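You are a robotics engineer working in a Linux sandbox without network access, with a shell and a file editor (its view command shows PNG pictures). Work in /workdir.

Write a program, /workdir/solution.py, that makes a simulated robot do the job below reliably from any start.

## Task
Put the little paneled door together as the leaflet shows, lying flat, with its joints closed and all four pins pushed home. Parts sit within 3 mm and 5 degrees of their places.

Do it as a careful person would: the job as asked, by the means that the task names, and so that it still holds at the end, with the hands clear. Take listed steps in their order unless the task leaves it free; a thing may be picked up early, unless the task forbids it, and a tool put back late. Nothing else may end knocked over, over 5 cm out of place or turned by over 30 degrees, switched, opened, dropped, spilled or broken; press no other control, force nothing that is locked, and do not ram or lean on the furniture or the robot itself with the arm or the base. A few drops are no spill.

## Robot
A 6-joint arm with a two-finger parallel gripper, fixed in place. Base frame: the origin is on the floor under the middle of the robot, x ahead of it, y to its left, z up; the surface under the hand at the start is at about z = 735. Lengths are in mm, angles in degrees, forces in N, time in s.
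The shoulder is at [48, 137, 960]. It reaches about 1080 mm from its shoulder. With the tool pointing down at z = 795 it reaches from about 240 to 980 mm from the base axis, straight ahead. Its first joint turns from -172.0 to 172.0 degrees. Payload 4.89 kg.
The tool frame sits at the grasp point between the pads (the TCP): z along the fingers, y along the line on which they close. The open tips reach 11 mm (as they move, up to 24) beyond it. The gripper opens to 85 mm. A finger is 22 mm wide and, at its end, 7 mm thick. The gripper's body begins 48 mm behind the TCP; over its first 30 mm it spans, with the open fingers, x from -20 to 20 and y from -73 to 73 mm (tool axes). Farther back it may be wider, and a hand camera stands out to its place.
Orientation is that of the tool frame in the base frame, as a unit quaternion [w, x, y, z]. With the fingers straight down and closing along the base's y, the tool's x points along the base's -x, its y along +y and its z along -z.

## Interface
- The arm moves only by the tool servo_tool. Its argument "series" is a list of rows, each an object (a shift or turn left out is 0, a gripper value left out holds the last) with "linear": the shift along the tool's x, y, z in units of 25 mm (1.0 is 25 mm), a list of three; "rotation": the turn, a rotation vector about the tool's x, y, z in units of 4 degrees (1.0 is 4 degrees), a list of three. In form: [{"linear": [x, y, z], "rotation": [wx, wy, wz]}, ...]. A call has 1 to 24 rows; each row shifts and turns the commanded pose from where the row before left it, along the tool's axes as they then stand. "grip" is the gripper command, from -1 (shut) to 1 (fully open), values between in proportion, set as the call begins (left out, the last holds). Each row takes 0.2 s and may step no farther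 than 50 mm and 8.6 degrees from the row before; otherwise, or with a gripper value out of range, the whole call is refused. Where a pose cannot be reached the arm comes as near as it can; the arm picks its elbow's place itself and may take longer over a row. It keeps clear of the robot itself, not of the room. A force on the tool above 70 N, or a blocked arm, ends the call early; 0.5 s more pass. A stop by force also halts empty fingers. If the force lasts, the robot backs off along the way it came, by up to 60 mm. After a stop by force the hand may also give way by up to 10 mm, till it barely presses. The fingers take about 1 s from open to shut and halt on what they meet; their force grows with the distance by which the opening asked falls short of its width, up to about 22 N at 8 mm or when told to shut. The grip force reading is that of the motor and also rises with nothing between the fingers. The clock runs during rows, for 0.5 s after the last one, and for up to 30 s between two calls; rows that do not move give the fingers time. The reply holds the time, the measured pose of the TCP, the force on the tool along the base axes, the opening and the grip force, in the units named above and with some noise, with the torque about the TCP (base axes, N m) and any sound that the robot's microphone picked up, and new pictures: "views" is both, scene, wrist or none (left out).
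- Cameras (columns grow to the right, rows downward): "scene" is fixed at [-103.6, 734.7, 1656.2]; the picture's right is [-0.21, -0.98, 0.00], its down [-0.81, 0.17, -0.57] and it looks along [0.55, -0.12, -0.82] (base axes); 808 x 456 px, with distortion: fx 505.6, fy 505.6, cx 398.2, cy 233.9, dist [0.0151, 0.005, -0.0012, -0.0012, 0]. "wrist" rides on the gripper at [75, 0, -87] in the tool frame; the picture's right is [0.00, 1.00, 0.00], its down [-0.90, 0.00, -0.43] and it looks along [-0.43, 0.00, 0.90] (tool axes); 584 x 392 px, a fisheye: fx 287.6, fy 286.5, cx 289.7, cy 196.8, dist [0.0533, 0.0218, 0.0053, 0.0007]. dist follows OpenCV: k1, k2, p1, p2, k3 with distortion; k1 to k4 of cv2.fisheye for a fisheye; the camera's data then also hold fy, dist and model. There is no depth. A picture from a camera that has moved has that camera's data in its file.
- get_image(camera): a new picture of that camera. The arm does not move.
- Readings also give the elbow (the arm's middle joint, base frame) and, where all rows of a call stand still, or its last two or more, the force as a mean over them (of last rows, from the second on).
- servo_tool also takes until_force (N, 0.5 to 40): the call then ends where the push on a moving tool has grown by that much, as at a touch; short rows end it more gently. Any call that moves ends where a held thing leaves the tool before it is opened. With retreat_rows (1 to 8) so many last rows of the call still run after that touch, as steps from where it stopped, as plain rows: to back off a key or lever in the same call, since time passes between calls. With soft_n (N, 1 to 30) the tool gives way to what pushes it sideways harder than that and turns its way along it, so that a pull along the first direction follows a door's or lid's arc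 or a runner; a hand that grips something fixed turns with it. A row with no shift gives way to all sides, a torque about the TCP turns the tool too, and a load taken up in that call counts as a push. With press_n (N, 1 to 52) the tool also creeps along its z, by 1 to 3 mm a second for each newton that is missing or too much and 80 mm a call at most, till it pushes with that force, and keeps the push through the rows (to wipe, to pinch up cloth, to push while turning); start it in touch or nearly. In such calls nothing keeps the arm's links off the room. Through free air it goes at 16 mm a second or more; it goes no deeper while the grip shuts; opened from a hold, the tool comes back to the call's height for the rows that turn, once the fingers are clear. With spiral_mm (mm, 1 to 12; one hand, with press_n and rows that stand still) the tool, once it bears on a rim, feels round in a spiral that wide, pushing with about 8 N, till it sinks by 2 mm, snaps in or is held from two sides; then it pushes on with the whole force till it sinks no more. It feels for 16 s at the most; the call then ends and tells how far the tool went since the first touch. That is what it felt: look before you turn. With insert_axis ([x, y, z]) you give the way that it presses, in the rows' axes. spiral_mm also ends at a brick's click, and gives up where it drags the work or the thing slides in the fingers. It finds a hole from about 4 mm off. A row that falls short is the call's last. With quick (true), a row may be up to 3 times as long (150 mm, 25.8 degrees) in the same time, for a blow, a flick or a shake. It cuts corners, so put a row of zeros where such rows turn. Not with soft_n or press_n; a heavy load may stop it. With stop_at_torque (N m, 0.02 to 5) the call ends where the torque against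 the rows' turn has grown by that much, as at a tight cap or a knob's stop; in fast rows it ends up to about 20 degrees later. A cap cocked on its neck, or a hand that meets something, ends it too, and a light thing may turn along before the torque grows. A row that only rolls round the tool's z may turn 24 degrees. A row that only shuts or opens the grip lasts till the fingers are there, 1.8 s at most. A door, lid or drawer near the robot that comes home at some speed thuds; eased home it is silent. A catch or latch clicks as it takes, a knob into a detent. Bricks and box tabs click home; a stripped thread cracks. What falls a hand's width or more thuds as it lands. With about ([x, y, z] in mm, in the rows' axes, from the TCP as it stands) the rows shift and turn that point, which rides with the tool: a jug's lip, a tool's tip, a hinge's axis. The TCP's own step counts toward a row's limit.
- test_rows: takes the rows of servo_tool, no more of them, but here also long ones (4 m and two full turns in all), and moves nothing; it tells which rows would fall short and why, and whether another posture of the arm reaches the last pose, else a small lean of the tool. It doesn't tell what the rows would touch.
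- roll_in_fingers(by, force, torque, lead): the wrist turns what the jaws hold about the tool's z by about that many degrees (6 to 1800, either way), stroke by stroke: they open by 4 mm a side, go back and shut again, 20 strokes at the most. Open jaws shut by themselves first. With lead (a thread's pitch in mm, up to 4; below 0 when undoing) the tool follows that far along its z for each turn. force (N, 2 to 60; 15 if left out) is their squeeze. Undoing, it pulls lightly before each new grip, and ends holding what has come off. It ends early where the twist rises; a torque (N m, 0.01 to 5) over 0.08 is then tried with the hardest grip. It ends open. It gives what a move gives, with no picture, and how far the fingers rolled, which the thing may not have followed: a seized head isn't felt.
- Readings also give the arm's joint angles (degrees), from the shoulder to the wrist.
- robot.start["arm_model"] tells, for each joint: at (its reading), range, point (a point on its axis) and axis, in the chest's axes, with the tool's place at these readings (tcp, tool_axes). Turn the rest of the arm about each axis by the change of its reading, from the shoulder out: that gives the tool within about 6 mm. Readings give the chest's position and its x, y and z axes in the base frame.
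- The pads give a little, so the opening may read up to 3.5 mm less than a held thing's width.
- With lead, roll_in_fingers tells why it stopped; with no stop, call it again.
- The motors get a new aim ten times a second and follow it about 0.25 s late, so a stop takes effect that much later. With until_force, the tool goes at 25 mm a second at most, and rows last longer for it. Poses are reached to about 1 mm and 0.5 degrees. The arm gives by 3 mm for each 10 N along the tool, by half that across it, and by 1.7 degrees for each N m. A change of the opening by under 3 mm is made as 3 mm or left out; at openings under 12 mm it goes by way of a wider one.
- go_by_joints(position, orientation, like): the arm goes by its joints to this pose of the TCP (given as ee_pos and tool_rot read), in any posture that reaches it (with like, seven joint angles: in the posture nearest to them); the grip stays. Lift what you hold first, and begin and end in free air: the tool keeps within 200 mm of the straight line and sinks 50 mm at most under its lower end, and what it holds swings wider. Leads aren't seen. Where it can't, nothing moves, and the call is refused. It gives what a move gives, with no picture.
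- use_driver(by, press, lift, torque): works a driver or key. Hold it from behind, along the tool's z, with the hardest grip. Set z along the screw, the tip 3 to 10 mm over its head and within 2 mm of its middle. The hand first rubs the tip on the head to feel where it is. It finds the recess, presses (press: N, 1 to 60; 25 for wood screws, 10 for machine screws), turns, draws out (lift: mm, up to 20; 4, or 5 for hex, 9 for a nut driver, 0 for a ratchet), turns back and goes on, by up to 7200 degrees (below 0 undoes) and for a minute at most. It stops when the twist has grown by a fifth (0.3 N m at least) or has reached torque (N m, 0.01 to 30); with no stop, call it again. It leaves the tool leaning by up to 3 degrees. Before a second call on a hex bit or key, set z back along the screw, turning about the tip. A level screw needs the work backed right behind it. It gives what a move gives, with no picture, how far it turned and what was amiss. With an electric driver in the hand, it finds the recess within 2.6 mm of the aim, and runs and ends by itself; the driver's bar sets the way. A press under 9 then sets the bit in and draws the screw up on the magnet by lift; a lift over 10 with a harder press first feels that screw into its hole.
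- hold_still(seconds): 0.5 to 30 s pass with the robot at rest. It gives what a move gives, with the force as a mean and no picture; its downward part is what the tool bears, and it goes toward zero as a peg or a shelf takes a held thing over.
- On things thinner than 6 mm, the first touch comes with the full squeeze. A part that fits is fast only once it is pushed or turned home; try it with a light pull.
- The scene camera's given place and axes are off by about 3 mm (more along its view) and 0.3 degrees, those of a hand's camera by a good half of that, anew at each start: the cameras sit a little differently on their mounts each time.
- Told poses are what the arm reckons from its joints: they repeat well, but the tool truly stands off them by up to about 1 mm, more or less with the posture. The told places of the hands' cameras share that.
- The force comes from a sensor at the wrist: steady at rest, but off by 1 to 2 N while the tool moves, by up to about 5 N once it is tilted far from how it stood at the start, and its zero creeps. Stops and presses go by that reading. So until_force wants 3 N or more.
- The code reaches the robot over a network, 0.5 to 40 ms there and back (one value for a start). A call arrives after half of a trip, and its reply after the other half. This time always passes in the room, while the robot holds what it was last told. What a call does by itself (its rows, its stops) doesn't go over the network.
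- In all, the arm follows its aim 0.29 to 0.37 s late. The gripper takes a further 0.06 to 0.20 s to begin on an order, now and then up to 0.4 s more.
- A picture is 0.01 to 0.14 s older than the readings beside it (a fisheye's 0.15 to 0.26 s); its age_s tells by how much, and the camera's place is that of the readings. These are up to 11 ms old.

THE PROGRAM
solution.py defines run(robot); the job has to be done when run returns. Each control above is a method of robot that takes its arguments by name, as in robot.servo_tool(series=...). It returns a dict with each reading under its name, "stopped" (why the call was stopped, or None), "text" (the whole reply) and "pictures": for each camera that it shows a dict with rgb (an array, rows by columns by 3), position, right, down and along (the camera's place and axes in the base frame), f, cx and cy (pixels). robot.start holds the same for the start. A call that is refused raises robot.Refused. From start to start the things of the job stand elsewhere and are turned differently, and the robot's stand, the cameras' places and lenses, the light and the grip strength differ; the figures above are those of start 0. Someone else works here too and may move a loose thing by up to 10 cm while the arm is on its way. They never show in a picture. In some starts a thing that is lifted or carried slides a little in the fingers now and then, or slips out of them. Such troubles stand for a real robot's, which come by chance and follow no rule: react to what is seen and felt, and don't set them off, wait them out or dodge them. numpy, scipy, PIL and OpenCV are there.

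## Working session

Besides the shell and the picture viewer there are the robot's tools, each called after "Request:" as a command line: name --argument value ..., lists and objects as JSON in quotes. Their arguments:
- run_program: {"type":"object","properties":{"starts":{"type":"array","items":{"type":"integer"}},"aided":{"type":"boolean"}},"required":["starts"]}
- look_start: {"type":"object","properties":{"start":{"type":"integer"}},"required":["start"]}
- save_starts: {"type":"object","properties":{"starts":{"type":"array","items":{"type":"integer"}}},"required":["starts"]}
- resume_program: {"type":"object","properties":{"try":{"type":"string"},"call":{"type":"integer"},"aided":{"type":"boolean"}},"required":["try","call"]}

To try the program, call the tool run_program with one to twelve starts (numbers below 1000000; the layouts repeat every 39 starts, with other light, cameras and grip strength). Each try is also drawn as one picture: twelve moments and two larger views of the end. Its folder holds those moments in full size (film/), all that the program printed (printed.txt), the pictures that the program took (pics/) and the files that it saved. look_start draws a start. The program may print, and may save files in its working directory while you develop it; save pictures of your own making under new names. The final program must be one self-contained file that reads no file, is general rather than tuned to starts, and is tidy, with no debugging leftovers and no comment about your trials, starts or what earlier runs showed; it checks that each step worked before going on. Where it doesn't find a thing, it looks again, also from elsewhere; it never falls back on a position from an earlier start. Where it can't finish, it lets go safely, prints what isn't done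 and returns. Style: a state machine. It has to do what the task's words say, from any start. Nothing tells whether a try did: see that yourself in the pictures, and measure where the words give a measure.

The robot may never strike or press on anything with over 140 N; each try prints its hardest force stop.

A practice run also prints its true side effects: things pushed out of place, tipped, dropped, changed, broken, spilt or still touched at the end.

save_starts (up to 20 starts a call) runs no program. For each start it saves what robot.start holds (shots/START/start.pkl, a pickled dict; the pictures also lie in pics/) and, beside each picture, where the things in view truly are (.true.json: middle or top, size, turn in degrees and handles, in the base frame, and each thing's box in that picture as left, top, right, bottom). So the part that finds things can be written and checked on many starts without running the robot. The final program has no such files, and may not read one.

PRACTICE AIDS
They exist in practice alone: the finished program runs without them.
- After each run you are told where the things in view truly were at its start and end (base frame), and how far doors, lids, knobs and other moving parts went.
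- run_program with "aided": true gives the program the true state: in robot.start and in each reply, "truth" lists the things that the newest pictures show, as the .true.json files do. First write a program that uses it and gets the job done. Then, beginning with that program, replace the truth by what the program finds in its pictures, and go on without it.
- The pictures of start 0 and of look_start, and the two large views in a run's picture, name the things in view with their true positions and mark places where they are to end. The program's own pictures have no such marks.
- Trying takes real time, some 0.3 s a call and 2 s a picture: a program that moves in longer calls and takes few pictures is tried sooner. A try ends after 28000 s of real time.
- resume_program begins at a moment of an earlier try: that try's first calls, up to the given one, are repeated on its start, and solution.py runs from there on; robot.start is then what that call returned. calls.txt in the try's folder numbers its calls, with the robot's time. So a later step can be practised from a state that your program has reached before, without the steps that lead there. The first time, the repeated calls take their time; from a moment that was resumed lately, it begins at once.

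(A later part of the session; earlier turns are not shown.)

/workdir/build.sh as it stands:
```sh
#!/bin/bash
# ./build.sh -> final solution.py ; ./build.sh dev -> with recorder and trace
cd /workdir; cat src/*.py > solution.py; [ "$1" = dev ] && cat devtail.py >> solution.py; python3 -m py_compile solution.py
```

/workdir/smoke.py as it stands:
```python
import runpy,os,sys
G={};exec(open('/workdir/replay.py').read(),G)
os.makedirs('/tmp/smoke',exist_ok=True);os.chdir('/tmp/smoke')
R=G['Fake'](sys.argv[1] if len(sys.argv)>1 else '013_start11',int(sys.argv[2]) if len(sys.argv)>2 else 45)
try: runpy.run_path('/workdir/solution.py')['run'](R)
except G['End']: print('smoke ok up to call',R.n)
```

```bash
cd /workdir; cat src/60*
```

```text
# ----------------------------------------------------------------------------------------------
# Planning
# ----------------------------------------------------------------------------------------------

CARRY_HEIGHT = 56.0
HOVER = 90.0
LEANS = (0, 8, -8, 16, -16, 24, -24, 32, -32)
WIDTHS = {END_RAIL: 40, MIDDLE_RAIL: 40, HINGE_STILE: 40, PANEL: 60, KNOB_STILE: 22, PIN: 14}


@functools.lru_cache(maxsize=None)
def hand_spheres(opening, width):
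    """Centres and radii of spheres that cover the hand, and the room that it closes through."""
    half, tip = opening / 2, tip_reach(opening)
    finger = np.vstack([lattice(11, (width / 2, half + 7.5), (tip - 38, tip), 5.6),
                        lattice(8, (half + 12.5, half + 12.5), (tip - 42, tip - 3), 5.6)])
    finger = np.vstack([np.c_[finger, np.zeros(len(finger))], [0, half + 15, tip - 52, 15], [0, half + 8, -55, 22]])
    body = [[0, 0, z, 43] for z in (-95, -140, -190)] + [[78, 0, -93, 25], [-48, 0, -95, 30]]
    spheres = np.vstack([finger, finger * [1, -1, 1, 1], body])
    return spheres[:, :3], spheres[:, 3]


def pinch(point, yaw, lean, width, floor):
    """The hand that has a point between its pads, with their lowest corner at the height floor."""
    sine, cosine, room = np.sin(np.radians(lean)), np.cos(np.radians(lean)), point[2] - floor
    from_side = min(11.0, 0.5 * room / (abs(sine) + 1e-9))
    from_tip = (room - from_side * abs(sine)) / cosine
    return Hand(point, yaw, lean).placing([np.sign(sine) * (11 - from_side), 0, tip_reach(width) - from_tip], point)


def tip_at(held, yaw, point, tilt=0.0):
    """The hand that has the tip of a pin, held at that pose in the tool's frame, at a point."""
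    x, _, z = held.axes[:, 2]
    return Hand(point, yaw, wrap(np.degrees(np.arctan2(-x, -z)) + tilt)).placing(held.p, point)


def fingertip_height(hand, opening):
    return hand([[x, 0, tip_reach(opening)] for x in (-11, 11)])[:, 2].min()


class Target:
    """A pose to put a thing at; for a pin, socket is the hole that is there."""

    def __init__(self, pose, cost=0.0, socket=None):
        self.pose, self.cost, self.socket = pose, cost, socket

    @classmethod
    def hole(cls, owner, index):
        return cls(Pose(owner.mouth(index) - PIN_SHANK * UP, owner.pose.axes), socket=(owner, index))


class Grasp:
    """A way to take a thing.

    held is the thing's pose in the tool's frame, release the hand that puts it down at the
    target, and blockers are the things that must be moved first.
    """

    def __init__(self, thing, hand, opening, cost):
        self.thing, self.hand, self.opening, self.cost = thing, hand, opening, cost
        self.width, self.stance, self.held = WIDTHS[thing.kind], thing.stance, hand.inverse() * thing.pose
        self.release = self.target = None
        self.blockers = []

    def releases(self, target):
        """The hands that bring the thing to a target; they let a pin go early if the fingers are in the way."""
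        pose = target.pose
        if self.thing.kind is not PIN:
            return [self.hand.carried(self.hand * self.held, pose)]
        surface = pose.p[2] + PIN_SHANK if target.socket else BENCH_HEIGHT
        hands = [tip_at(self.held, pose.yaw + turn, pose.p, tilt)
                 for turn in range(0, 360, 30) for tilt in {pose.tilt, -pose.tilt}]
        early = [max(0.0, surface + 1.5 - fingertip_height(hand, self.width)) for hand in hands]
        return [hand.shifted(by * UP) for hand, by in zip(hands, early) if by < PIN_SHANK - 8 and abs(hand.lean) < 66]


class Planner:
    """Chooses grasps, places and routes that the arm reaches without touching anything."""

    def __init__(self, bench, kinematics):
        self.bench, self.kinematics = bench, kinematics

    def gaps(self, hands, opening, width=None, ignoring=(), load=None):
        """The least gap of the hands, and of the points of a load, to each thing near them.

        The key None stands for the bench and for other people's things.
        """
        centres, radii = hand_spheres(round(opening), round(opening if width is None else width))
        if load is not None:
            centres, radii = np.vstack([centres, load]), np.r_[radii, np.zeros(len(load))]
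        points = np.vstack([np.vstack([hand(centres), self.kinematics.wrist_points(hand)]) for hand in hands])
        radii = np.tile(np.r_[radii, 58, 58, 58], len(hands))
        heights = points[:, 2] - radii - BENCH_HEIGHT
        gaps = {None: min(heights[radii > 0].min() - 8, self.bench.clutter_gap(points, radii))}
        for thing in self.bench.besides(*ignoring) + [self.bench.leaflet]:
            near = (heights < thing.pose.p[2] - BENCH_HEIGHT + thing.kind.size[2] + 25) & (
                norm(points - thing.middle) - radii < norm(thing.kind.size) + 25)
            if near.any():
                gaps[thing] = (thing.distance(points[near]) - radii[near]).min() - self.margin(thing)
        return gaps

    @staticmethod
    def margin(thing):
        return {PIN: 3.0, LEAFLET: 8.0}.get(thing.kind, 1.0)

    def works_at(self, hand):
        """Whether the arm reaches a hand, and the ways to it from above."""
        return all(map(self.kinematics.reaches, (hand, hand.backed(HOVER), hand.shifted(CARRY_HEIGHT * UP))))

    def strain(self, hand):
        stretch, roll = self.kinematics.solve(hand)
        return 0.2 * abs(hand.lean) + 0.02 * abs(roll) + 100 * max(0.0, stretch - 0.96)

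    def judge(self, hand, opening, width, ignoring):
        """The cost of working at a hand, and what is in the way there."""
        approach = [hand.backed(back) for back in (0, 14, 35, HOVER)] + [hand.shifted(CARRY_HEIGHT * UP)]
        gaps = self.gaps(approach, opening, width, ignoring)
        cost = self.strain(hand) + sum(np.clip(7 - gap, 0, 7) ** 2 / 6 for gap in gaps.values())
        return cost, [thing for thing, gap in gaps.items() if gap < 0]

    @staticmethod
    def holds(thing):
        """The ways to hold a thing, wherever it is."""
        kind, pose, width = thing.kind, thing.pose, WIDTHS[thing.kind]
        if kind is PIN and pose.tilt > 15:
            turns = (0, 180) if thing.freedom is LEANING else range(0, 360, 30)
            floors = {max(BENCH_HEIGHT + 2, thing.middle[2] - sink) for sink in (8, 4.5)}
            ways = [(pose([0, 0, PIN_HEAD + 1]), thing.stance.yaw + turn, lean, floor, floor - min(floors))
                    for turn in turns for lean in range(-64, 65, 8) for floor in floors]
        elif kind is PIN:
            ways = [(thing.middle, yaw, lean, pose.p[2] + PIN_SHANK + 1.8 - sink * abs(lean), 0.5 * sink * abs(lean))
                    for yaw in range(0, 360, 15) for lean in LEANS for sink in {0, 0.2 * (abs(lean) > 10)}]
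        elif kind is KNOB_STILE:
            ways = [(pose([0, 0, 36]), pose.yaw + turn, lean, BENCH_HEIGHT + 26, 0)
                    for turn in range(0, 360, 15) for lean in LEANS]
        else:
            ways = [(pose([x, 0, THICKNESS / 2]), pose.yaw + turn, lean, BENCH_HEIGHT + 3, 0.25 * abs(x))
                    for x in (0, 10, -10, 20, -20, 30, -30) for turn in (0, 180) for lean in LEANS]
        return [Grasp(thing, pinch(point, yaw, lean, width, floor), width + spare, cost + (20 - spare) / 2)
                for point, yaw, lean, floor, cost in ways for spare in (20, 10)]

    def grasps(self, thing, fixed=()):
        """The grasps within reach that only loose parts may be in the way of, best first."""
        movable = set(self.bench.loose()) - set(fixed)
        grasps = []
        for grasp in self.holds(thing):
            if self.works_at(grasp.hand):
                cost, grasp.blockers = self.judge(grasp.hand, grasp.opening, grasp.width, [thing])
                grasp.cost += cost + 60 * len(grasp.blockers)
                if movable.issuperset(grasp.blockers):
                    grasps.append(grasp)
        return sorted(grasps, key=lambda grasp: grasp.cost)

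    def transfer(self, thing, targets, fixed=()):
        """The best grasp that also puts the thing at one of the targets, or None."""
        best, least = None, np.inf
        for grasp in self.grasps(thing, fixed) if targets else ():
            if grasp.cost + min(target.cost for target in targets) >= least:
                break
            cost = self.aim(grasp, targets, fixed, least - grasp.cost)
            if cost is not None:
                best, least = grasp, grasp.cost + cost
        return best

    def aim(self, grasp, targets, fixed, limit=np.inf):
        """Gives a grasp its best target and release; returns their cost, or None if none is under the limit."""
        movable, best = set(self.bench.loose()) - set(fixed), None
        options = [(target.cost + self.strain(release), release, target) for target in targets
                   for release in grasp.releases(target) if self.kinematics.reaches(release)]
        for least, release, target in sorted(options, key=lambda option: option[0])[:12]:
            if least < limit and self.works_at(release):
                cost, in_way = self.judge(release, grasp.opening, grasp.width, [grasp.thing] + grasp.blockers)
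                cost += target.cost + 60 * len(in_way)
                if movable.issuperset(in_way) and cost < limit:
                    best, limit = (release, target, grasp.blockers + in_way), cost
        if best is None:
            return None
        grasp.release, grasp.target, grasp.blockers = best
        return limit

    def free_room(self, thing, slots=()):
        """A chart of how far each spot is from the other things, the slots' lanes and the mat's edge."""
        bench, chart = self.bench, self.bench.chart
        free = np.ones(chart.points.shape[:2], np.uint8)
        outlines = [other.pose(solid.points) for other in bench.besides(thing) + [bench.leaflet]
                    for solid in other.kind.solids]
        for outline in outlines + [bench.home(slot.lane.points) for slot in slots]:
            cv2.fillConvexPoly(free, cv2.convexHull(np.rint(chart.cells(outline)).astype(np.int32)), 0)
        return np.minimum(cv2.distanceTransform(free, cv2.DIST_L2, 5) * chart.pitch, bench.room)

    def parking(self, thing):
        """Targets on free mat.

        An end rail is laid across the arm, so that the wrist can take it from either end.  A pin
        is laid down only where it cannot be stood up.
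        """
        chart, room = self.bench.chart, self.free_room(thing, SLOTS)
        length, width, _ = thing.kind.size
        spots = chart.points[room > width + 6][::23]
        spots = spots[chart.frame.local(spots)[:, 1] < 0]
        reach = norm(spots[:, :2] - self.kinematics.base[:2])

        def best(footprint, yaw, near):
            gap = View.read(room, chart.cells(spots[:, None] + footprint @ about_z(yaw).T)).min(1, initial=40.0)
            cost = (np.clip(30 - gap, 0, None) ** 2 / 15 + 0.01 * norm(spots - thing.pose.p)
                    + 0.5 * np.clip(reach - near, 0, None))
            return [(spots[i], cost[i]) for i in np.argsort(cost)[:12:4] if gap[i] > 6]

        if thing.kind is PIN:
            return [Target(Pose(spot + height * UP, rotation([0, tilt, 0])), cost + extra)
                    for spot, cost in best(ring(0, 0, 0, 20), 0, 760) for tilt, height, extra in ((0, 0, 25), (79, 3, 200))]
        footprint = np.vstack([face(length, width, 0), face(10, width + 16 * (thing.kind is not KNOB_STILE), 0)])
        yaws = [yaw for yaw in chart.frame.yaw + np.arange(0, 180, 15) if thing.kind is not END_RAIL
                or abs(wrap(yaw - self.kinematics.bearing(chart.frame.p), 180)) > 40]
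        return [Target(Pose(spot, about_z(yaw + turn)), cost)
                for yaw in yaws for spot, cost in best(footprint, yaw, 840) for turn in (0, 180)]

    def shove(self, thing, way, distance, opening, ignoring=()):
        """The hand whose fingertips just touch a flat part in order to push it, and what is in the way."""
        tips = hand_spheres(round(opening), round(opening))
        tips = tips[0][tips[1] == 0]
        best = (np.inf, None, [])
        for turn, lean in itertools.product((0, 180), LEANS):
            hand = pinch(thing.middle, heading(way) + turn, lean, opening, BENCH_HEIGHT + 3)
            backs = np.arange(thing.kind.size[0] + 40, 0, -0.25)
            touching = thing.distance(hand(tips)[None, hand(tips)[:, 2] < BENCH_HEIGHT + 45] - backs[:, None, None] * way)
            hand = hand.shifted(-backs[np.argmax(touching.min(1) < 0)] * way)
            stops = [hand.shifted(along * way) for along in np.linspace(-8, distance, 4)]
            if all(map(self.works_at, stops)):
                costs, in_way = zip(*(self.judge(stop, opening, opening, [thing, *ignoring]) for stop in stops))
                in_way = list(dict.fromkeys(sum(in_way, [])))
                if set(self.bench.loose()).issuperset(in_way):
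                    best = min(best, (max(costs) + 60 * len(in_way), hand, in_way), key=lambda option: option[0])
        return best[1:]

    def pressing(self, point):
        """The hand whose shut fingertips just touch a point from above."""
        hands = [Hand(point, self.bench.home.yaw + turn, lean).placing([10 * np.sign(lean), 0, tip_reach(0)], point)
                 for turn in range(0, 360, 30) for lean in LEANS]
        judged = [(self.judge(hand.shifted(6 * UP), 0, 0, []), hand) for hand in hands if self.works_at(hand)]
        free = [(cost, hand) for (cost, in_way), hand in judged if not in_way]
        if not free:
            raise Setback("a pin cannot be reached")
        return min(free, key=lambda option: option[0])[1]

    def route(self, start, goal, grasp=None):
        """Waypoints from one raised hand to another that keep clear of the leaflet, with a grasp's load or none."""
        frame, height = self.bench.chart.frame, max(start.p[2], goal.p[2])
        hand = (grasp.width, None, [grasp.thing], grasp.held(grasp.thing.kind.bulk)) if grasp else (FULL_OPENING,)

        def drawn_in(stop, sideways):
            x, y, _ = frame.local(stop.p)
            p = frame([np.clip(x, -sideways, sideways), min(y, -150), 0])
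            return Hand([p[0], p[1], height], stop.turn, stop.lean)

        def gap(stops):
            stops = [start] + [self.kinematics.unwound(stop) for stop in stops]
            hands = [between for a, b in zip(stops, stops[1:]) for between in line(a, b, 25)]
            if not all(map(self.kinematics.reaches, hands[:-1])):
                return -np.inf
            return min(self.gaps(hands, *hand).values())

        routes = self.detours(start, self.kinematics.unwound(goal), grasp) if grasp else []
        routes += [[goal], [start.at_height(height), goal.at_height(height), goal],
                   [drawn_in(start, 400), goal], [drawn_in(goal, 400), goal],
                   [drawn_in(start, 400), drawn_in(goal, 400), goal],
                   [drawn_in(start, 400), drawn_in(start, 0), drawn_in(goal, 0), drawn_in(goal, 400), goal]]
        enough = min(6.0, *self.gaps([start, goal], *hand).values()) - 0.5
        return next((stops for stops in routes if gap(stops) >= enough), None) or max(routes, key=gap)

    def detours(self, start, goal, grasp, count=1500):
        """The routes by two stops that keep a load the most over free mat, where a slip does no harm."""
        kind, chart, room = grasp.thing.kind, self.bench.chart, self.free_room(grasp.thing)
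        carried = start * grasp.held
        footprint = (ring(*carried.p, 18, 8) if kind is PIN else carried(face(*kind.size[:2], 0, 20))) - start.p
        ends = np.array([[*hand.p[:2], hand.turn, hand.lean] for hand in (start, goal)])
        random = np.random.default_rng(0)
        shares = np.sort(random.uniform(-0.4, 1.4, (count, 2, 2)).clip(0, 1), 1).repeat(2, 2)
        stops = np.tile(ends[[0, 0, 0, 1]], (count, 1, 1))
        stops[:, 1:3] += shares * (ends[1] - ends[0])
        stops[:, 1:3, :2] += random.normal(0, 1, (count, 2, 2)) * random.uniform(0, 130, (count, 1, 1))
        legs = np.diff(stops, axis=1)
        passed = stops[:, :3, None] + np.linspace(0.05, 0.95, 10)[:, None] * legs[:, :, None]
        spots = ((passed[..., 0] + 1j * passed[..., 1])[..., None]
                 + np.exp(1j * np.radians(passed[..., 2:3] - start.turn)) * (footprint[:, 0] + 1j * footprint[:, 1]))
        free = View.read(room, chart.cells(np.stack([spots.real, spots.imag, 0 * spots.real], -1)))
        risk = 0.08 + ramp(free.min(-1), 14, 2) + 2 * (free < 2).mean(-1)
        cost = (np.maximum(norm(legs[..., :2]) / 25, norm(legs[..., 2:]) / 7) * risk.mean(-1)).sum(1)
        height = max(start.p[2], goal.p[2])
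        return [[Hand([x, y, height], turn, lean) for x, y, turn, lean in stops[i, 1:3]] + [goal]
                for i in np.argsort(cost)[:12]]

    def vantage(self, point, merit):
        """The hand for a close picture of a point whose camera has the greatest merit(eye)."""
        hands = [Hand(point, yaw, lean).backed(distance) for yaw in range(0, 360, 20)
                 for lean in (-20, 0, 20, 35) for distance in (125, 170, 240)]
        hands = [hand for hand in hands if self.kinematics.reaches(hand)]
        hands.sort(key=lambda hand: 0.01 * self.strain(hand) - merit(hand(CAMERA_PLACE) - point))
        things = [thing for thing in self.bench.things if thing.distance(point) > 8] + [self.bench.leaflet]
        for hand in hands:
            if (min(self.gaps([hand], FULL_OPENING).values()) > 12
                    and all(thing.entry(hand(CAMERA_PLACE), point[None])[0] > 1 for thing in things)):
                return hand
        raise Setback("there is no place to look from")
```

```bash
cd /workdir; cat src/70* src/80*
```

```text
# ----------------------------------------------------------------------------------------------
# Handling
# ----------------------------------------------------------------------------------------------

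TOUCH, SLIDE_FORCE, PLUG_FORCE = 5.0, 11.0, 12.0


def between_pads(held):
    """The pose of a pin in the tool's frame once the pads have brought it into the plane between them."""
    head, axis = held([0, 0, PIN_HEAD]) * [1, 0, 1], unit(held.axes[:, 2] * [1, 0, 1])
    return Pose(head - PIN_HEAD * axis, np.stack([np.cross([0, 1, 0], axis), [0, 1, 0], axis], 1))


class Worker:
    """Looks at, carries and pushes things, and checks each of these as it goes."""

    def __init__(self, robot):
        self.arm, self.bench = Arm(robot), Bench()
        self.planner = Planner(self.bench, self.arm.kinematics)
        self.grasp = None

    def go(self, *goals, **options):
        if not self.arm.move(*goals, **options):
            raise Setback(f"a move was stopped: {self.arm.reply['stopped']}")

    def travel(self, goal):
        """Goes over the things to a raised hand, with a load or else with open fingers."""
        if self.grasp:
            self.go(*self.planner.route(self.arm.aim, goal, self.grasp), pace=25)
            self.check_hold()
        else:
            self.go(*self.planner.route(self.arm.aim, goal), opening=FULL_OPENING)

    def view(self):
        picture = self.arm.picture()
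        return View(picture, self.arm.pose, self.arm.opening, self.bench.mount)

    def look(self, hand, *wanted):
        """Brings what is known up to date from a picture there; the wanted things must show in it."""
        self.travel(hand)
        if self.arm.opening < FULL_OPENING - 3:
            self.arm.grip(FULL_OPENING)
        view = self.view()
        gone = self.bench.update([view])
        gone += [thing for thing in wanted if (thing.likeness or 0) < LIKELY and thing not in gone]
        if gone:
            self.bench.things = self.bench.besides(*gone)
            raise Setback(f"the {gone[0].kind.name} is not where it was")
        return view

    def look_at(self, thing, hand=None):
        """Looks at a thing from that hand, or from another if there is none that looks down on it."""
        if hand is None or unit(hand(CAMERA_PLACE) - thing.middle)[2] < 0.65:
            hand = self.planner.vantage(thing.middle, lambda eye: unit(eye)[2] - norm(eye) / 150)
        self.look(hand, thing)

    def check_hold(self):
        if not self.arm.holds(self.grasp.width):
            raise Setback(f"the {self.grasp.thing.kind.name} is not in the fingers")

    def approach(self, hand, opening):
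        """Comes down from hovering along the fingers, feeling for the last of the way."""
        if norm(self.arm.aim.p - hand.backed(HOVER).p) > 12 or abs(wrap(self.arm.aim.turn - hand.turn)) > 8:
            self.travel(hand.backed(HOVER))
        self.go(hand.backed(45), opening=opening)
        self.go(hand, guard=TOUCH + 2, pace=12)

    def withdraw(self):
        self.go(self.arm.aim.backed(HOVER))

    def take(self, grasp):
        """Looks at a thing once more and closes the fingers on it; False if the plan no longer holds."""
        thing = grasp.thing
        self.look_at(thing, grasp.hand.backed(HOVER))
        hand = grasp.hand.carried(grasp.stance, thing.stance)
        if (abs(wrap(hand.turn - grasp.hand.turn)) > 25 or not self.planner.works_at(hand)
                or self.planner.judge(hand, grasp.opening, grasp.width, [thing])[1]):
            return False
        self.approach(hand, grasp.opening)
        self.arm.grip(0)
        grasp.hand, grasp.held = hand, hand.inverse() * thing.pose
        if thing.kind is PIN:
            grasp.held = between_pads(grasp.held)
        self.grasp, thing.slot, thing.socket = grasp, None, None
        self.check_hold()
        return True

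    def lift(self):
        self.go(self.arm.aim.shifted(CARRY_HEIGHT * UP), pace=15)
        self.check_hold()

    def let_go(self):
        """Opens the fingers and draws them back; the thing is taken to stay as it was held."""
        grasp, self.grasp = self.grasp, None
        thing, pose = grasp.thing, self.arm.pose * grasp.held
        if thing.kind is PIN and pose.tilt > 15:
            thing.pose, thing.freedom = Pose([*pose.p[:2], grasp.target.pose.p[2]], pose.axes), LEANING
        else:
            thing.pose = flat(*pose.p[:2], BENCH_HEIGHT, pose.yaw)
            thing.freedom = STANDING if thing.kind is PIN else LEVEL
        self.arm.grip(grasp.opening)
        self.withdraw()

    def set_down(self, hand):
        """Lowers the load until the bench bears it."""
        self.travel(hand.shifted(CARRY_HEIGHT * UP))
        self.arm.move(hand.shifted(-2 * UP), guard=TOUCH, pace=8)
        self.check_hold()
        if self.arm.pose.p[2] - hand.p[2] > 12:
            raise Setback(f"something is under the {self.grasp.thing.kind.name}")

    def carry(self, grasp):
        """Moves a thing to the grasp's target on the bench."""
        if self.take(grasp):
            self.lift()
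            self.set_down(grasp.release)
            self.let_go()
            self.look_at(grasp.thing, self.arm.aim)

    def slide(self, grasp, slot):
        """Slides a part that lies before its slot into it, in the fingers."""
        part, bench = grasp.thing, self.bench
        if not self.take(grasp):
            return
        frame = bench.frame_of(slot)
        across, along = frame.axes[:, 0], frame.axes[:, 1]
        goal = grasp.hand.carried(part.pose, slot.nearest(frame, part, slot.push_length))
        beyond = 0.0 if slot.push_length else bench.overtravel()
        for aside in (0.0, 1.4, -1.4, 2.8, -2.8):
            short = (goal.p - self.arm.pose.p) @ along + 4 * (aside != 0)
            self.arm.move(goal.shifted(aside * across - short * along), guard=SLIDE_FORCE, pace=4)
            self.arm.move(goal.shifted(aside * across + beyond * along), guard=SLIDE_FORCE, pace=6)
            self.check_hold()
            jammed = (goal.p - self.arm.pose.p) @ along > 9
            if not jammed:
                break
        self.let_go()
        self.look_at(part, self.arm.aim)
        if jammed:
            raise Setback(f"the {part.kind.name} does not slide in")

    def push(self, thing, hand, way, distance, opening):
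        """Pushes a flat part with the fingertips, from the hand that just touches it."""
        start = hand.shifted(-8 * way)
        self.approach(start, opening)
        self.arm.move(hand.shifted(distance * way), guard=SLIDE_FORCE, pace=6)
        thing.pose = Pose(thing.pose.p + way * max(0.0, (self.arm.pose.p - hand.p) @ way), thing.pose.axes)
        self.go(self.arm.aim.shifted(-5 * way))
        self.withdraw()
        self.look_at(thing)

    def plug(self, grasp):
        """Puts a pin into the hole at the grasp's target, feeling for it along the line of sight."""
        if not self.take(grasp):
            return
        pin, (owner, index), yaw = grasp.thing, grasp.target.socket, grasp.release.turn
        self.lift()
        self.travel(tip_at(grasp.held, yaw, owner.mouth(index) + 36 * UP))
        sight = self.measure_pin(owner)
        for attempt, aside in enumerate((0.0, 0.0, 1.6, -1.6, 3.2, -3.2, 4.8, -4.8)):
            mouth = owner.mouth(index) + aside * about_z(yaw)[:, 0]
            above = tip_at(grasp.held, yaw, mouth + 8 * UP)
            if attempt:
                self.go(self.arm.aim.at_height(above.p[2]))
            self.arm.settle(above)
            room = min(PIN_SHANK + 9.5, fingertip_height(above, grasp.width) - mouth[2])
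            self.arm.move(self.arm.aim.shifted(-room * UP), guard=PLUG_FORCE, pace=4)
            self.check_hold()
            depth = mouth[2] - self.arm.pose(grasp.held.p)[2]
            if depth > 6:
                break
            if attempt == 0:
                steep = abs((self.arm.pose.axes @ sight)[2])
                grasp.held.p -= sight * depth * steep / (steep ** 2 + 0.1)
        else:
            raise Setback("the pin does not go into its hole")
        self.let_go()
        self.bench.seat(pin, (owner, index))
        self.look_at(pin, self.arm.aim)

    def measure_pin(self, owner):
        """Sees in one picture where the held pin's tip and its hole are.

        Gives the line of sight to the tip, in the tool's frame.
        """
        grasp, view = self.grasp, self.view()
        pin, held = grasp.thing, grasp.held
        pin.pose, pin.freedom = self.arm.pose * held, PINCHED
        refine(pin, [view], self.bench.besides(pin), (10, 8, 6, 4, 3, 3), 2.5)
        seen = self.arm.pose.inverse() * pin.pose
        grasp.held = seen if (held.inverse() * seen).tilt > 7 else Pose(seen.p, held.axes)
        if not self.bench.follow(owner, [view]):
            raise Setback(f"the {owner.kind.name} is not where it was")
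        return unit(seen.p - self.arm.pose.local(view.frame.p))

    def press(self, pin):
        """Pushes a pin down with the shut fingertips, and feels whether it is home."""
        owner, index = pin.socket
        top = owner.mouth(index) + (PIN_LENGTH - PIN_SHANK) * UP
        hand = self.planner.pressing(top)
        self.travel(hand.backed(HOVER))
        self.arm.grip(0)
        self.go(hand.shifted(22 * UP))
        for force in (12.0, 25.0, 40.0):
            self.arm.move(hand.shifted(-0.3 * force * UP - 3 * UP), guard=force, pace=4)
            proud = self.arm.pose.p[2] - hand.p[2]
            self.go(self.arm.aim.shifted((8 + 0.3 * force) * UP))
            if proud < 2.0:
                break
        self.go(hand.shifted(22 * UP), hand.backed(HOVER))
        if proud < -3.5:
            self.bench.things.remove(pin)
            raise Setback("a pin is not in its hole")
        pin.pose.p[2] = top[2] - PIN_LENGTH + proud * (proud > 3.5)
        pin.slot = pin.socket if proud < 3.5 else None

    def put_back(self):
        """Puts a lifted flat part back where it lay, and a pin on free mat."""
        grasp, hand = self.grasp, self.grasp.hand
        grasp.blockers = []
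        if grasp.thing.kind is PIN and self.planner.aim(grasp, self.planner.parking(grasp.thing), self.bench.things):
            hand = grasp.release
        self.go(self.arm.aim.at_height(max(self.arm.aim.p[2], grasp.hand.p[2] + CARRY_HEIGHT)))
        self.set_down(hand)

    def come_clear(self):
        """After a setback: puts down what is still held, lets go, and raises the hand."""
        grasp = self.grasp
        if grasp:
            if self.arm.holds(grasp.width) and self.arm.pose.p[2] > grasp.hand.p[2] + 3:
                with contextlib.suppress(Setback):
                    self.put_back()
            self.grasp = None
            self.bench.things = self.bench.besides(grasp.thing)
            self.arm.grip(grasp.opening)
        low = BENCH_HEIGHT + 110 - self.arm.aim.p[2]
        if low > 0:
            self.arm.move(self.arm.aim.backed(low / np.cos(np.radians(min(abs(self.arm.aim.lean), 45)))))


# ----------------------------------------------------------------------------------------------
# The job
# ----------------------------------------------------------------------------------------------

# The camera's x, y and z over the door's home, and the hand's turn and lean.
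SURVEY = [(0, -170, 380, 0, -15), (-240, -150, 300, 25, -10), (-200, -120, 280, -80, -20), (0, -60, 210, 0, -10),
          (0, -260, 250, 0, -10), (200, -120, 280, 80, -20), (240, -150, 300, -25, -10)]
WIDER_SURVEY = [(-330, -260, 240, 40, 0), (-330, -60, 260, 0, 25), (-60, -110, 330, 70, 10), (-90, -30, 300, -90, -10),
                (90, -30, 300, 90, -10), (310, 0, 280, 0, 10), (300, -270, 240, -40, 0)]


class State(enum.Enum):
    LOCATE = "finding the work place"
    SURVEY = "finding the parts"
    HINGE_STILE = "laying the hinge stile against the batten"
    RAILS = "fitting the three rails"
    HINGE_PINS = "pinning the hinge side"
    PANELS = "sliding in the two panels"
    KNOB_STILE = "fitting the knob stile"
    KNOB_PINS = "pinning the knob side"
    INSPECT = "checking the door"
    DONE = "done"


class Job:
    """The state machine.  Each handler does one action, or finds its step done, and names the next state."""

    MAX_SETBACKS, MAX_ACTIONS = 20, 400

    def __init__(self, robot):
        self.robot = robot
        self.worker = Worker(robot)
        self.arm, self.bench, self.planner = self.worker.arm, self.worker.bench, self.worker.planner
        self.inspected = False
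        self.handlers = {
            State.LOCATE: self.locate,
            State.SURVEY: self.survey,
            State.HINGE_STILE: lambda: self.fit_parts([HINGE_SLOT], State.RAILS),
            State.RAILS: lambda: self.fit_parts(RAIL_SLOTS, State.HINGE_PINS),
            State.HINGE_PINS: lambda: self.fit_pins(HINGE_STILE, State.PANELS),
            State.PANELS: lambda: self.fit_parts(PANEL_SLOTS, State.KNOB_STILE),
            State.KNOB_STILE: lambda: self.fit_parts([KNOB_SLOT], State.KNOB_PINS),
            State.KNOB_PINS: lambda: self.fit_pins(KNOB_STILE, State.INSPECT),
            State.INSPECT: self.inspect,
        }

    def run(self):
        state, setbacks = State.LOCATE, 0
        for _ in range(self.MAX_ACTIONS):
            try:
                state = self.handlers[state]()
            except Exception as trouble:  # whatever went wrong, the hand must come clear
                print(f"While {state.value}: {trouble}.")
                self.worker.come_clear()
                self.inspected, setbacks = False, setbacks + 1
                if setbacks == self.MAX_SETBACKS:
                    break
                state = State.SURVEY if self.bench.home else State.LOCATE
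            if state is State.DONE:
                print("The door is put together.")
                return
        print("Not done:", ", ".join(self.undone()))

    def undone(self):
        parts = [slot.kind.name for slot in [HINGE_SLOT] + SLOTS if not self.bench.part_in(slot)]
        return parts + ["pin"] * (STOCK[PIN] - sum(pin.slot is not None for pin in self.bench.all(PIN)))

    def camera_at(self, frame, x, y, z, turn, lean):
        """The hand that has its camera there, or as near to there as the arm reaches."""
        place, base = frame([x, y, z]), self.arm.kinematics.base
        outward = unit((place - base) * [1, 1, 0])
        hands = [Hand(place, frame.yaw + 90 + turn + twist, lean).placing(CAMERA_PLACE, place + shift * outward)
                 for twist in (0, 30, -30) for shift in sorted(range(-300, 301, 10), key=abs)]
        return next((hand for hand in hands if self.arm.kinematics.reaches(hand) and (
            self.bench.leaflet is None or min(self.planner.gaps([hand], FULL_OPENING).values()) > 10)), None)

    def locate(self):
        """Finds the job's green mat with the scene camera, and the batten on it from high above."""
        bench, base = self.bench, self.arm.kinematics.base
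        scene = View(self.robot.get_image(camera="scene")["pictures"]["scene"])
        room = Chart(flat(0, 0, BENCH_HEIGHT), (-1200, 1400), (-1300, 1300), 10.0)
        green = cv2.GaussianBlur(room.layers([scene], ["mat"], 0.0)["mat"], (0, 0), 15)
        middle = room.points[green > 0.6 * green.max()].mean(0)
        frame = flat(*middle, self.arm.kinematics.bearing(middle) - 90)
        bench.chart, views = Chart(frame, (-450, 450), (-400, 400), 2.0), []
        for x, y in ((0, -40), (-140, 20), (140, 20), (0, -200), (0, 140)):
            hand = self.camera_at(frame, x, y, 410, 0, -15)
            if hand:
                self.worker.go(hand, opening=FULL_OPENING)
                views.append(self.worker.view())
                bench.search(views, [HINGE_STILE, BATTEN])
            if bench.all(BATTEN):
                bench.adopt(base)
                bench.leaflet = Thing(LEAFLET, bench.home * flat(0, 60))
                return State.SURVEY
        raise Setback("the batten is not to be seen")

    def survey(self):
        """Finds every part, from further places if need be, and settles what is in doubt."""
        bench, views = self.bench, []
        for places in (SURVEY, WIDER_SURVEY):
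            for hand in filter(None, (self.camera_at(bench.home, *place) for place in places)):
                self.worker.travel(hand)
                views.append(self.worker.view())
            if bench.mount is None:
                self.measure_camera(views)
            bench.update(views)
            bench.search(views)
            if bench.room is None:
                bench.find_leaflet(views)
            bench.map_room(views)
            self.find_pins(views)
            if not bench.missing():
                break
        else:
            raise Setback(f"the {bench.missing()[0].name} is not to be seen")
        for rail in bench.all(END_RAIL):
            self.examine_groove(rail)
        return State.HINGE_STILE

    def measure_camera(self, views):
        """Measures how the camera sits on the hand from the flat parts, which all the pictures share."""
        bench = self.bench
        bench.search(views)
        bench.mount = calibrate(bench.things, views)
        bench.adopt(self.arm.kinematics.base)
        self.arm.centre_on_pads(np.clip(np.median([pad_offset(view) for view in views]), -1.5, 1.5))

    def find_pins(self, views):
        """Finds the missing pins; one that does not plainly stand or sit in a hole gets a close look."""
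        bench = self.bench
        bench.things = bench.besides(*[pin for pin in bench.all(PIN) if not pin.slot and (pin.likeness or 0) < 0.85])
        for score, pin in bench.likely_pins(views) if PIN in bench.missing() else ():
            plain = score > 0.85 and pin.pose.tilt < 15 and pin.freedom is not UPRIGHT
            if bench.has_room_for(pin):
                bench.admit(*((score, pin) if plain else self.examine_pin(pin)))

    def examine_pin(self, pin):
        """Fits a pin anew in close pictures from three sides; gives its likeness and the pin."""
        head, views, eyes = pin.middle, [], []
        for _ in range(3):
            hand = self.planner.vantage(head, lambda eye: min([1.0] + [norm(unit(eye) - other) for other in eyes])
                                        - norm(eye) / 400)
            self.worker.travel(hand)
            views.append(self.worker.view())
            eyes.append(unit(hand(CAMERA_PLACE) - head))
        return self.bench.fit_pin(head, views)

    def examine_groove(self, rail):
        """Looks at an end rail from the side until it is clear which side has the groove."""
        for side in (1, -1, 1):
            if rail.groove_evidence > 0.9 or rail.slot:
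                return
            outward = side * rail.pose.axes[:, 1]
            self.worker.look(self.planner.vantage(rail.middle + 21 * outward,
                                                  lambda eye: 200 * (eye @ outward) / (eye @ eye)), rail)

    def fit_parts(self, slots, following):
        """Takes the flat parts of one of the leaflet's steps one action further."""
        bench = self.bench
        choices = [(slot, part, bench.in_lane(slot, part), slot.lined_up(bench.frame_of(slot), part))
                   for slot in slots if not bench.part_in(slot) for part in bench.all(slot.kind) if part.slot is None]
        choices = [choice for choice in choices if choice[3] or not bench.joined(choice[1])]
        if not choices:
            return following
        slot, part, in_way, lined_up = min(choices, key=lambda choice: (
            not choice[3], len(choice[2]), norm(bench.home.local(choice[1].pose.p) - choice[0].pose.p)))
        if in_way:
            self.park(in_way[0])
        elif lined_up:
            self.advance(part, slot)
        else:
            self.bring(part, [Target(pose) for pose in slot.poses(bench.frame_of(slot), slot.run_up)])
        return State.HINGE_STILE

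    def advance(self, part, slot):
        """Moves a part that lies before its slot further in: in the fingers where they have room."""
        frame, grasp = self.bench.frame_of(slot), None
        if slot.error(frame, part)[1] > slot.push_length + 6:
            grasp = self.planner.transfer(part, [Target(slot.nearest(frame, part, slot.push_length))])
        if grasp is None:
            self.push_home(part, slot)
        elif grasp.blockers:
            self.park(grasp.blockers[0], (part,))
        else:
            self.worker.slide(grasp, slot)

    def push_home(self, part, slot):
        """Pushes a part the rest of the way into its slot with the fingertips."""
        bench, frame = self.bench, self.bench.frame_of(slot)
        short, way = slot.error(frame, part)[1], frame.axes[:, 1]
        opening = min(FULL_OPENING, 2 * slot.half_width - 40)
        hand, in_way = self.planner.shove(part, way, short, opening)
        if not hand:
            raise Setback(f"the {part.kind.name} cannot be reached to push it in")
        if in_way:
            return self.park(in_way[0], (part,))
        self.worker.push(part, hand, way, short + (0.3 if part.kind is PANEL else bench.overtravel()), opening)
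        frame = bench.frame_of(slot)
        if slot.error(frame, part)[1] > short - 1 and part.slot is None:
            if not slot.seats(frame, part, slack=1.5):
                raise Setback(f"the {part.kind.name} does not go further in")
            part.slot = slot

    def fit_pins(self, kind, following):
        """Takes the pins of one stile one action further."""
        bench = self.bench
        for index, rail_slot in enumerate(PINNED_SLOTS):
            hole = Target.hole(bench.one(kind), index)
            pin = bench.pin_in(hole.socket)
            if pin is None:
                self.bring(min(bench.loose_pins(), key=lambda pin: norm(pin.pose.p - hole.pose.p)), [hole])
                return State.HINGE_STILE
            if pin.slot is None:
                self.worker.press(pin)
                if pin.slot is None:
                    joint = KNOB_SLOT if kind is KNOB_STILE else rail_slot
                    self.push_home(bench.part_in(joint), joint)
                    raise Setback("a pin does not go home")
                return State.HINGE_STILE
        return following

    def bring(self, thing, targets, fixed=(), parking=False):
        """Moves a thing to one of the targets, or does the first thing that this calls for."""
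        grasp = self.planner.transfer(thing, targets, fixed)
        if grasp is None and thing.kind is not PIN and not self.planner.grasps(thing, fixed):
            self.rake(thing, fixed)
        elif grasp is None and not parking:
            self.park(thing, fixed)
        elif grasp is None:
            raise Setback(f"there is no way to move the {thing.kind.name}")
        elif grasp.blockers:
            self.park(grasp.blockers[0], (thing, *fixed))
        elif grasp.target.socket:
            self.worker.plug(grasp)
        else:
            self.worker.carry(grasp)

    def park(self, thing, fixed=()):
        """Gets a thing out of the way: onto free mat, or a pin rather into the pin holder."""
        targets = self.planner.parking(thing)
        if thing.kind is PIN:
            holes = [Target.hole(self.bench.one(HOLDER), index) for index in range(len(HOLDER.holes))]
            targets += [hole for hole in holes if not self.bench.pin_in(hole.socket)]
        self.bring(thing, targets, fixed, parking=True)

    def rake(self, thing, fixed):
        """Draws a flat part that lies beyond the reach of a grasp nearer with the fingertips."""
        inward = unit((self.arm.kinematics.base - thing.pose.p) * [1, 1, 0])
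        ways = [sign * thing.pose.axes[:, axis] for axis in (0, 1) for sign in (1, -1)]
        for way, distance in itertools.product(sorted(ways, key=lambda way: -way @ inward)[:2], (70, 45, 20)):
            swept = np.vstack([thing.bulk + along * way for along in np.linspace(8, distance + 8, 8)])
            in_way = [other for other in self.bench.besides(thing) + [self.bench.leaflet] if other.distance(swept).min() < 2]
            hand, beside = self.planner.shove(thing, way, distance, 36)
            in_way += beside
            if hand and set(self.bench.loose()).difference(fixed).issuperset(in_way):
                return self.park(in_way[0], (thing, *fixed)) if in_way else self.worker.push(thing, hand, way, distance, 36)
        raise Setback(f"the {thing.kind.name} is out of reach")

    def inspect(self):
        """Looks the finished door over from above, which also leaves the hand clear of it."""
        if self.inspected:
            return State.DONE
        for place in ((0, -90, 250, 0, -10), (0, -200, 300, 0, -10)):
            self.worker.look(self.camera_at(self.bench.home, *place))
        self.inspected = True
        return State.HINGE_STILE


def run(robot):
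    Job(robot).run()
```

```bash
cd /workdir; cat devtail.py; cat tr.sh; cat dcase.py; cat d2.py; cat replay.py; cat ed.py
```

```text
# ---- DEV ONLY ----
import pickle as _pickle, time as _time, traceback as _tb
_NAMES={'hinge stile':(HINGE_STILE,0),'knob stile':(KNOB_STILE,0),'drilled end rail':(END_RAIL,-90),'double-grooved rail':(MIDDLE_RAIL,-90),'raised panel':(PANEL,-90),'walnut pin':(PIN,0),'pin holder':(HOLDER,0)}
class _Rec:
    def __init__(s,robot):
        s.r=robot;s.start=robot.start;s.Refused=robot.Refused;s.n=0;s.truth=[];s.t=0;s.snapfile='snaps.pkl'
        s.f=open('replies.pkl','wb');_pickle.dump(s.strip(robot.start),s.f)
    @staticmethod
    def strip(rep):
        rep=dict(rep);rep['pictures']={k:{a:b for a,b in v.items() if a!='rgb'} for k,v in (rep.get('pictures') or {}).items()};return rep
    def __getattr__(s,name):
        def call(**kw):
            s.n+=1;rep=getattr(s.r,name)(**kw);_pickle.dump((name,kw,s.strip(rep)),s.f);s.f.flush()
            if rep.get('pictures'): s.truth=rep.get('truth') or []
            s.t=rep.get('time_s',s.t);return rep
        return call
def _trace(J,R,out):
    B,W=J.bench,J.worker
    def log(*a): print(f'{R.n:3d} {R.t:4.0f}s',*a,file=out,flush=True)
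    J.log=log
    def desc(t):
        if B.home is None: return t.kind.name
        p=B.home.local(t.pose.p);s=f'{t.kind.name}({p[0]:.1f},{p[1]:.1f}'+(f',z{p[2]:.1f},t{t.pose.tilt:.0f})' if t.kind is PIN else f',{wrap(t.pose.yaw-B.home.yaw):.1f}d)')
        s+=f' L{t.likeness:.2f}' if t.likeness is not None else ' L-'
        c=[(norm(np.array(x['centre'][:2])-t.pose.p[:2]),x) for x in R.truth if _NAMES.get(x['name'],(0,))[0] is t.kind and 'yaw' in x]
        if c and min(c,key=lambda q:q[0])[0]<120:
            x=min(c,key=lambda q:q[0])[1];e=(t.pose.p-np.array(x['centre']))@B.home.axes
            s+=f' err[{e[0]:.1f},{e[1]:.1f}'+(f',z{t.pose.p[2]-x["foot_top_z"][0]:.1f}]' if t.kind is PIN else f',{wrap(t.pose.yaw-x["yaw"]-_NAMES[x["name"]][1],t.kind.symmetry):.1f}d]')
        return s+(' SET' if t.slot else '')
    J.desc=desc
    def wrapf(o,name,pre=None,post=None):
        f=getattr(o,name)
        def g(*a,**k):
            if pre: pre(*a,**k)
            r=f(*a,**k)
            if post: post(r,*a,**k)
            return r
        setattr(o,name,g)
    gd=lambda g:f'{desc(g.thing)} turn{wrap(g.hand.turn-B.home.yaw):.0f} lean{g.hand.lean} op{g.opening} cost{g.cost:.0f}'
    for n in ('carry','slide','plug'):
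        wrapf(W,n,lambda g,*a,n=n:log(n.upper(),gd(g),'-> (%.0f,%.0f)'%tuple(B.home.local(g.target.pose.p)[:2])))
    wrapf(W,'push',lambda t,h,way,d,op:log('PUSH',desc(t),f'lean{h.lean} d{d:.1f} op{op}'))
    wrapf(W,'press',lambda p:log('PRESS',desc(p)))
    wrapf(J,'examine_pin',lambda p:log('EXAMINE',desc(p)),lambda r,p:log(f'  examined {r[0]:.2f}',desc(r[1])))
    wrapf(W,'look',None,lambda r,h,*w:log('  look',*map(desc,w)))
    wrapf(B,'update',None,lambda r,*a:r and log('  GONE',*map(desc,r)))
    def loaded(r,owner):
        g=W.grasp;h0=W.h0;d=h0.inverse()*J.arm.pose.inverse()*g.thing.pose
        t=[x for x in R.truth if x['name']=='walnut pin' and norm(np.array(x['centre'])-g.thing.middle)<40]
        log(f'  load L1.0>1.0 step',np.round(d.p,1),np.round(rotation_vector(d.axes),1),'true',[(x['foot_top_z'][0]-round((J.arm.pose*h0).p[2]),x.get('tilt'),np.round((J.arm.pose*h0).local(x['centre'])[:2],1)) for x in t])
    wrapf(W,'measure_pin',lambda o:setattr(W,'h0',W.grasp.held),loaded)
    def moved(r,*goals,**k):
        if k.get('guard') or not r:
            A=J.arm;log('    move',('ok' if r else 'STOP '+str(A.reply['stopped'])[:40]),'miss',np.round((A.pose.p-goals[-1].p)@(B.home.axes if B.home else np.eye(3)),1),'F',np.round(A.force@(B.home.axes if B.home else np.eye(3)),0),f'op{A.opening:.1f}')
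    wrapf(J.arm,'move',None,moved)
    wrapf(J.arm,'grip',None,lambda r,o:o==0 and log(f'    grip {J.arm.opening:.1f} {J.arm.reply["gripper_force"]:.0f}N'))
    snaps=open(getattr(R,'snapfile','snaps.pkl'),'wb')
    def snap(r):
        if B.leaflet is None: return
        ts=B.things;sl=[HINGE_SLOT]+SLOTS
        _pickle.dump((R.n,B.mount,J.arm.pads.p[1],[(t.kind.name,t.pose.p,t.pose.axes,t.freedom,sl.index(t.slot) if t.slot in sl else bool(t.slot) and 99 or None,(ts.index(t.socket[0]),t.socket[1]) if t.socket and t.socket[0] in ts else None) for t in ts],
            (B.home.p,B.home.axes),(B.leaflet.pose.p,B.leaflet.pose.axes),W.grasp and W.grasp.thing in ts and (ts.index(W.grasp.thing),W.grasp.held.p,W.grasp.held.axes)),snaps);snaps.flush()
    wrapf(W,'view',None,snap)
    def surveyed(r):
        log('SURVEY mount',np.round(B.mount,2),'pads',np.round(J.arm.pads.p[1],2))
        for t in B.things: log('     ',desc(t),f'g{t.groove_evidence:.1f}' if t.kind is END_RAIL else '')
    wrapf(J,'survey',None,surveyed);J.handlers[State.SURVEY]=J.survey
    wrapf(W,'come_clear',lambda *a:log('SETBACK',_tb.format_exc().strip().split('\n')[-1].replace('<run_path>.Setback: ',''),'@',[l.strip().split(' in ')[-1] for l in _tb.format_exc().split('\n') if 'File' in l and not l.endswith(' in g')][-4:]))
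def run(robot):
    R=_Rec(robot);J=Job(R);J.MAX_SETBACKS=6;J.MAX_ACTIONS=400
    _trace(J,R,open('trace.txt','w'));t0=_time.process_time()
    J.run();J.log('END cpu %.0f'%(_time.process_time()-t0))
#!/bin/bash
# brief of a trace: actions, setbacks, odd loads
for r in "$@"; do echo "== $r"; python3 - $r <<'P'
import sys,re
out=[]
for l in open(f'/workdir/runs/{sys.argv[1]}/trace.txt'):
    n=l.split()[0];b=l[10:].strip()
    m=re.match(r'(CARRY|SLIDE|PUSH|PLUG|PRESS|EXAMINE) (\w{3})',b)
    if m:
        lean=re.search(r'lean(-?\d+)',b);out.append(m[1][:2].lower()+':'+m[2]+(f'/{lean[1]}' if lean and lean[1]!='0' else ''))
    elif b.startswith(('GONE','SETBACK','END')): out.append(f'\n[{n} {b[:170].replace("<run_path>.","")}]\n')
    elif b.startswith('load'):
        v=[float(x) for x in re.findall(r'-?\d+\.\d*',b.split('true')[0])]
        if v[1]<.7 or max(map(abs,v[2:5]))>2.8 or max(map(abs,v[5:8]))>4: out.append(f'\n[{n} {b[:150]}]\n')
    elif b.startswith('move STOP'):
        v=[float(x) for x in re.findall(r'-?\d+\.\d*',b.split('miss')[1])]
        if max(map(abs,v[:3]))>7.5: out.append(f'[{n} stop {v[:3]}]')
print(' '.join(out).replace('\n \n','\n'))
P
done
exec(open('replay.py').read())
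TN={'knob stile':'knob stile','end rail':'drilled end rail','middle rail':'double-grooved rail','panel':'raised panel','pin':'walnut pin'}
def cases():
    out=[]
    for f in sorted(glob.glob('runs/017_*/drops.pkl')):
        for d in pickle.load(open(f,'rb')): out.append((f.split('/')[1],*d))
    return out
def load(c):
    run,n0,n1,a,b,p=c;rec=records(run);sn=snaps(run);ns=[n for n in sn if n0<n<=n1]
    B,_=restore(run,ns[0],rec,sn);Vs=[view_of(run,n,B.mount,rec,sn[n][2]) for n in ns]
    T=[x for V in Vs for x in V.truth or [] if x['name']==TN[a] and 'tilt' in x]
    known=[t for t in B.things if t.kind.name==a]
    T=[x for x in T if all(norm(np.array(x['centre'][:2])-t.pose.p[:2])>8 for t in known)]
    return B,Vs,min(T,key=lambda x:norm(np.array(x['centre'][:2])-p[:2]),default=None),Kinematics(rec[0])
exec(open('dcase.py').read())
PERCHED=[0,1,2,3,4,5]
def perched(self,kind,views):
    names=list({name for name,_ in kind.marks});out=[]
    for height,rests in ((30,[(22,(s*a,s*b,0)) for s in (20,-20) for a,b in ((1,0),(0,0.7))]),(46,[(35,(0,0,0))])):
        layers=self.chart.layers(views,names,height,self.things)
        for pose in self.chart.matches(kind,layers,3):
            for z,turn in rests:
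                guess=pose*Pose([0,0,z],rotation(turn))*flat(0,0,-THICKNESS/2)
                out.append(fitted(Thing(kind,guess,PERCHED),views,self.things,(12,9,6,4,2.5,2.5),12.0))
    return sorted(out,key=lambda q:-q[0])
C=cases()
for i in [int(a) for a in sys.argv[1:]]:
    c=C[i];B,Vs,t,_=load(c);Vs=Vs[:7];kind={k.name:k for k in STOCK}[c[3]]
    gone=B.update(Vs);low=[(x.kind.name,round(float(x.likeness),2)) for x in B.things+gone if x.likeness is not None and x.likeness<.85]
    off=flat(0,0,10 if kind is KNOB_STILE else 0)
    d=lambda s,x:f"{s:.2f}/t{x.pose.tilt:.0f}/e{norm(x.pose([0,0,21.5 if kind is KNOB_STILE else 11])-t['centre']):.0f}"
    n=len(B.things);B.search(Vs,[kind]);lev=[d(x.likeness,x) for x in B.things[n:]];B.things=B.things[:n]
    t0=time.time();P=perched(B,kind,Vs)
    print(i,c[3],'on',c[4],'tilt',t['tilt'],'gone',[g.kind.name for g in gone],low,'level',lev,'perched',[d(*p) for p in P[:4]],'%.0fs'%(time.time()-t0),flush=True)
"""replay a recorded dev run offline: J=replay('012_start1',stop=call, own=False)"""
exec(open('/workdir/dev.py').read())
import io
exec(open('/workdir/devtail.py').read())
class End(BaseException): pass
def records(run):
    f=open(f'/workdir/runs/{run}/replies.pkl','rb');out=[]
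    while True:
        try: out.append(pickle.load(f))
        except EOFError: return out
@functools.lru_cache(None)
def picfiles(run):
    rec=records(run);out={}
    for cam in ('wrist','scene'):
        ns=[n for n in range(1,len(rec)) if cam in rec[n][2]['pictures']]
        fs=sorted(glob.glob(f'/workdir/runs/{run}/pics/*_{cam}.png'),key=lambda f:int(f.split('/')[-1].split('_')[0]))[1:]
        out.update({(n,cam):f for n,f in zip(ns,fs)})
    return out
def picture(run,n,rep,cam='wrist'):
    p=dict(rep['pictures'][cam]);p['rgb']=cv2.imread(picfiles(run)[n,cam])[...,::-1].copy();return p
class Fake:
    Refused=KeyError
    def __init__(s,run,stop):
        s.run=run;s.rec=records(run);s.start=s.rec[0];s.n=0;s.stop=stop;s.truth=[];s.t=0;s.snapfile=f'/workdir/runs/{run}/snaps.pkl' if stop>=10**9 else '/dev/null'
    def __getattr__(s,name):
        def call(**kw):
            if s.n+1>=len(s.rec) or s.n>=s.stop: raise End
            s.n+=1;nm,k,rep=s.rec[s.n]
            if nm!=name or k.get('views')!=kw.get('views'): print('DIVERGED at',s.n);raise End
            rep=dict(rep);rep['pictures']={c:picture(s.run,s.n,rep,c) for c in rep['pictures']}
            if rep['pictures']: s.truth=rep.get('truth') or []
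            s.t=rep.get('time_s',0);return rep
        return call
def replay(run,stop=10**9,out=None):
    R=Fake(run,stop);J=Job(R);_trace(J,R,out or io.StringIO());J.views={}
    f=J.worker.view
    def view():
        V=f();V.rgb=J.arm.reply['pictures']['wrist']['rgb'];J.views[R.n]=V
        for k in sorted(J.views)[:-16]: del J.views[k]
        return V
    J.worker.view=view
    try: J.run()
    except End: pass
    return J
def view_of(run,n,mount,rec=None,pad=0):
    rep=(rec or records(run))[n][2];w,x,y,z=rep['tool_rot']
    V=View(p:=picture(run,n,rep),Pose(rep['ee_pos'],Rotation.from_quat([x,y,z,w]).as_matrix())*Pose([0,pad,0]),rep['opening'],mount);V.rgb=p['rgb'];V.truth=rep.get('truth');return V

def snaps(run):
    f=open(f'/workdir/runs/{run}/snaps.pkl','rb');out={}
    while True:
        try: s=pickle.load(f);out[s[0]]=s
        except EOFError: return out
def restore(run,n,rec=None,sn=None):
    """bench as it was just before the picture of call n, and that view"""
    _,mount,pad,ts,home,leaf,held=(sn or snaps(run))[n];B=Bench();K={k.name:k for k in STOCK};sl=[HINGE_SLOT]+SLOTS
    fr={tuple(f):f for f in (LEVEL,STANDING,SOCKETED,UPRIGHT,LEANING)}
    B.things=[Thing(K[t[0]],Pose(t[1],t[2]),fr.get(tuple(t[3]),t[3])) for t in ts]
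    for th,t in zip(B.things,ts):
        th.socket=t[5] and (B.things[t[5][0]],t[5][1]);th.slot=None if t[4] is None else th.socket if t[4]==99 else sl[t[4]]
    B.mount=mount;B.home=Pose(*home);B.leaflet=Thing(LEAFLET,Pose(*leaf));B.chart=Chart(B.home,(-450,450),(-390,230),2.0)
    V=view_of(run,n,mount,rec,pad);B.held=None
    if held: B.held=B.things[held[0]];B.held.pose=V.tool*Pose(held[1],held[2])
    return B,V
def grid(ims,cols=2,sc=.8):
    ims=[cv2.resize(i,None,fx=sc,fy=sc,interpolation=cv2.INTER_AREA) for i in ims];ims+=[0*ims[0]]*(-len(ims)%cols)
    cv2.imwrite('/workdir/v/a.png',np.vstack([np.hstack(ims[i:i+cols]) for i in range(0,len(ims),cols)]))
def sub(f,a,b,n=1):
    f='/workdir/src/'+f if not f.startswith('/') else f
    import glob;f=glob.glob(f+'*')[0]
    s=open(f).read();assert s.count(a)>=1,(f,a);assert n==0 or s.count(a)==1,('ambiguous',f,a);open(f,'w').write(s.replace(a,b))
```

```bash
cd /workdir; export OMP_NUM_THREADS=1 OPENBLAS_NUM_THREADS=1; ./build.sh dev; python3 smoke.py 015_start11 20 | tail -3; df -h /workdir | tail -1; du -sh runs
```

```text
smoke ok up to call 20
/dev/vda        252G  2.4G   79G   3% /
898M	runs
```

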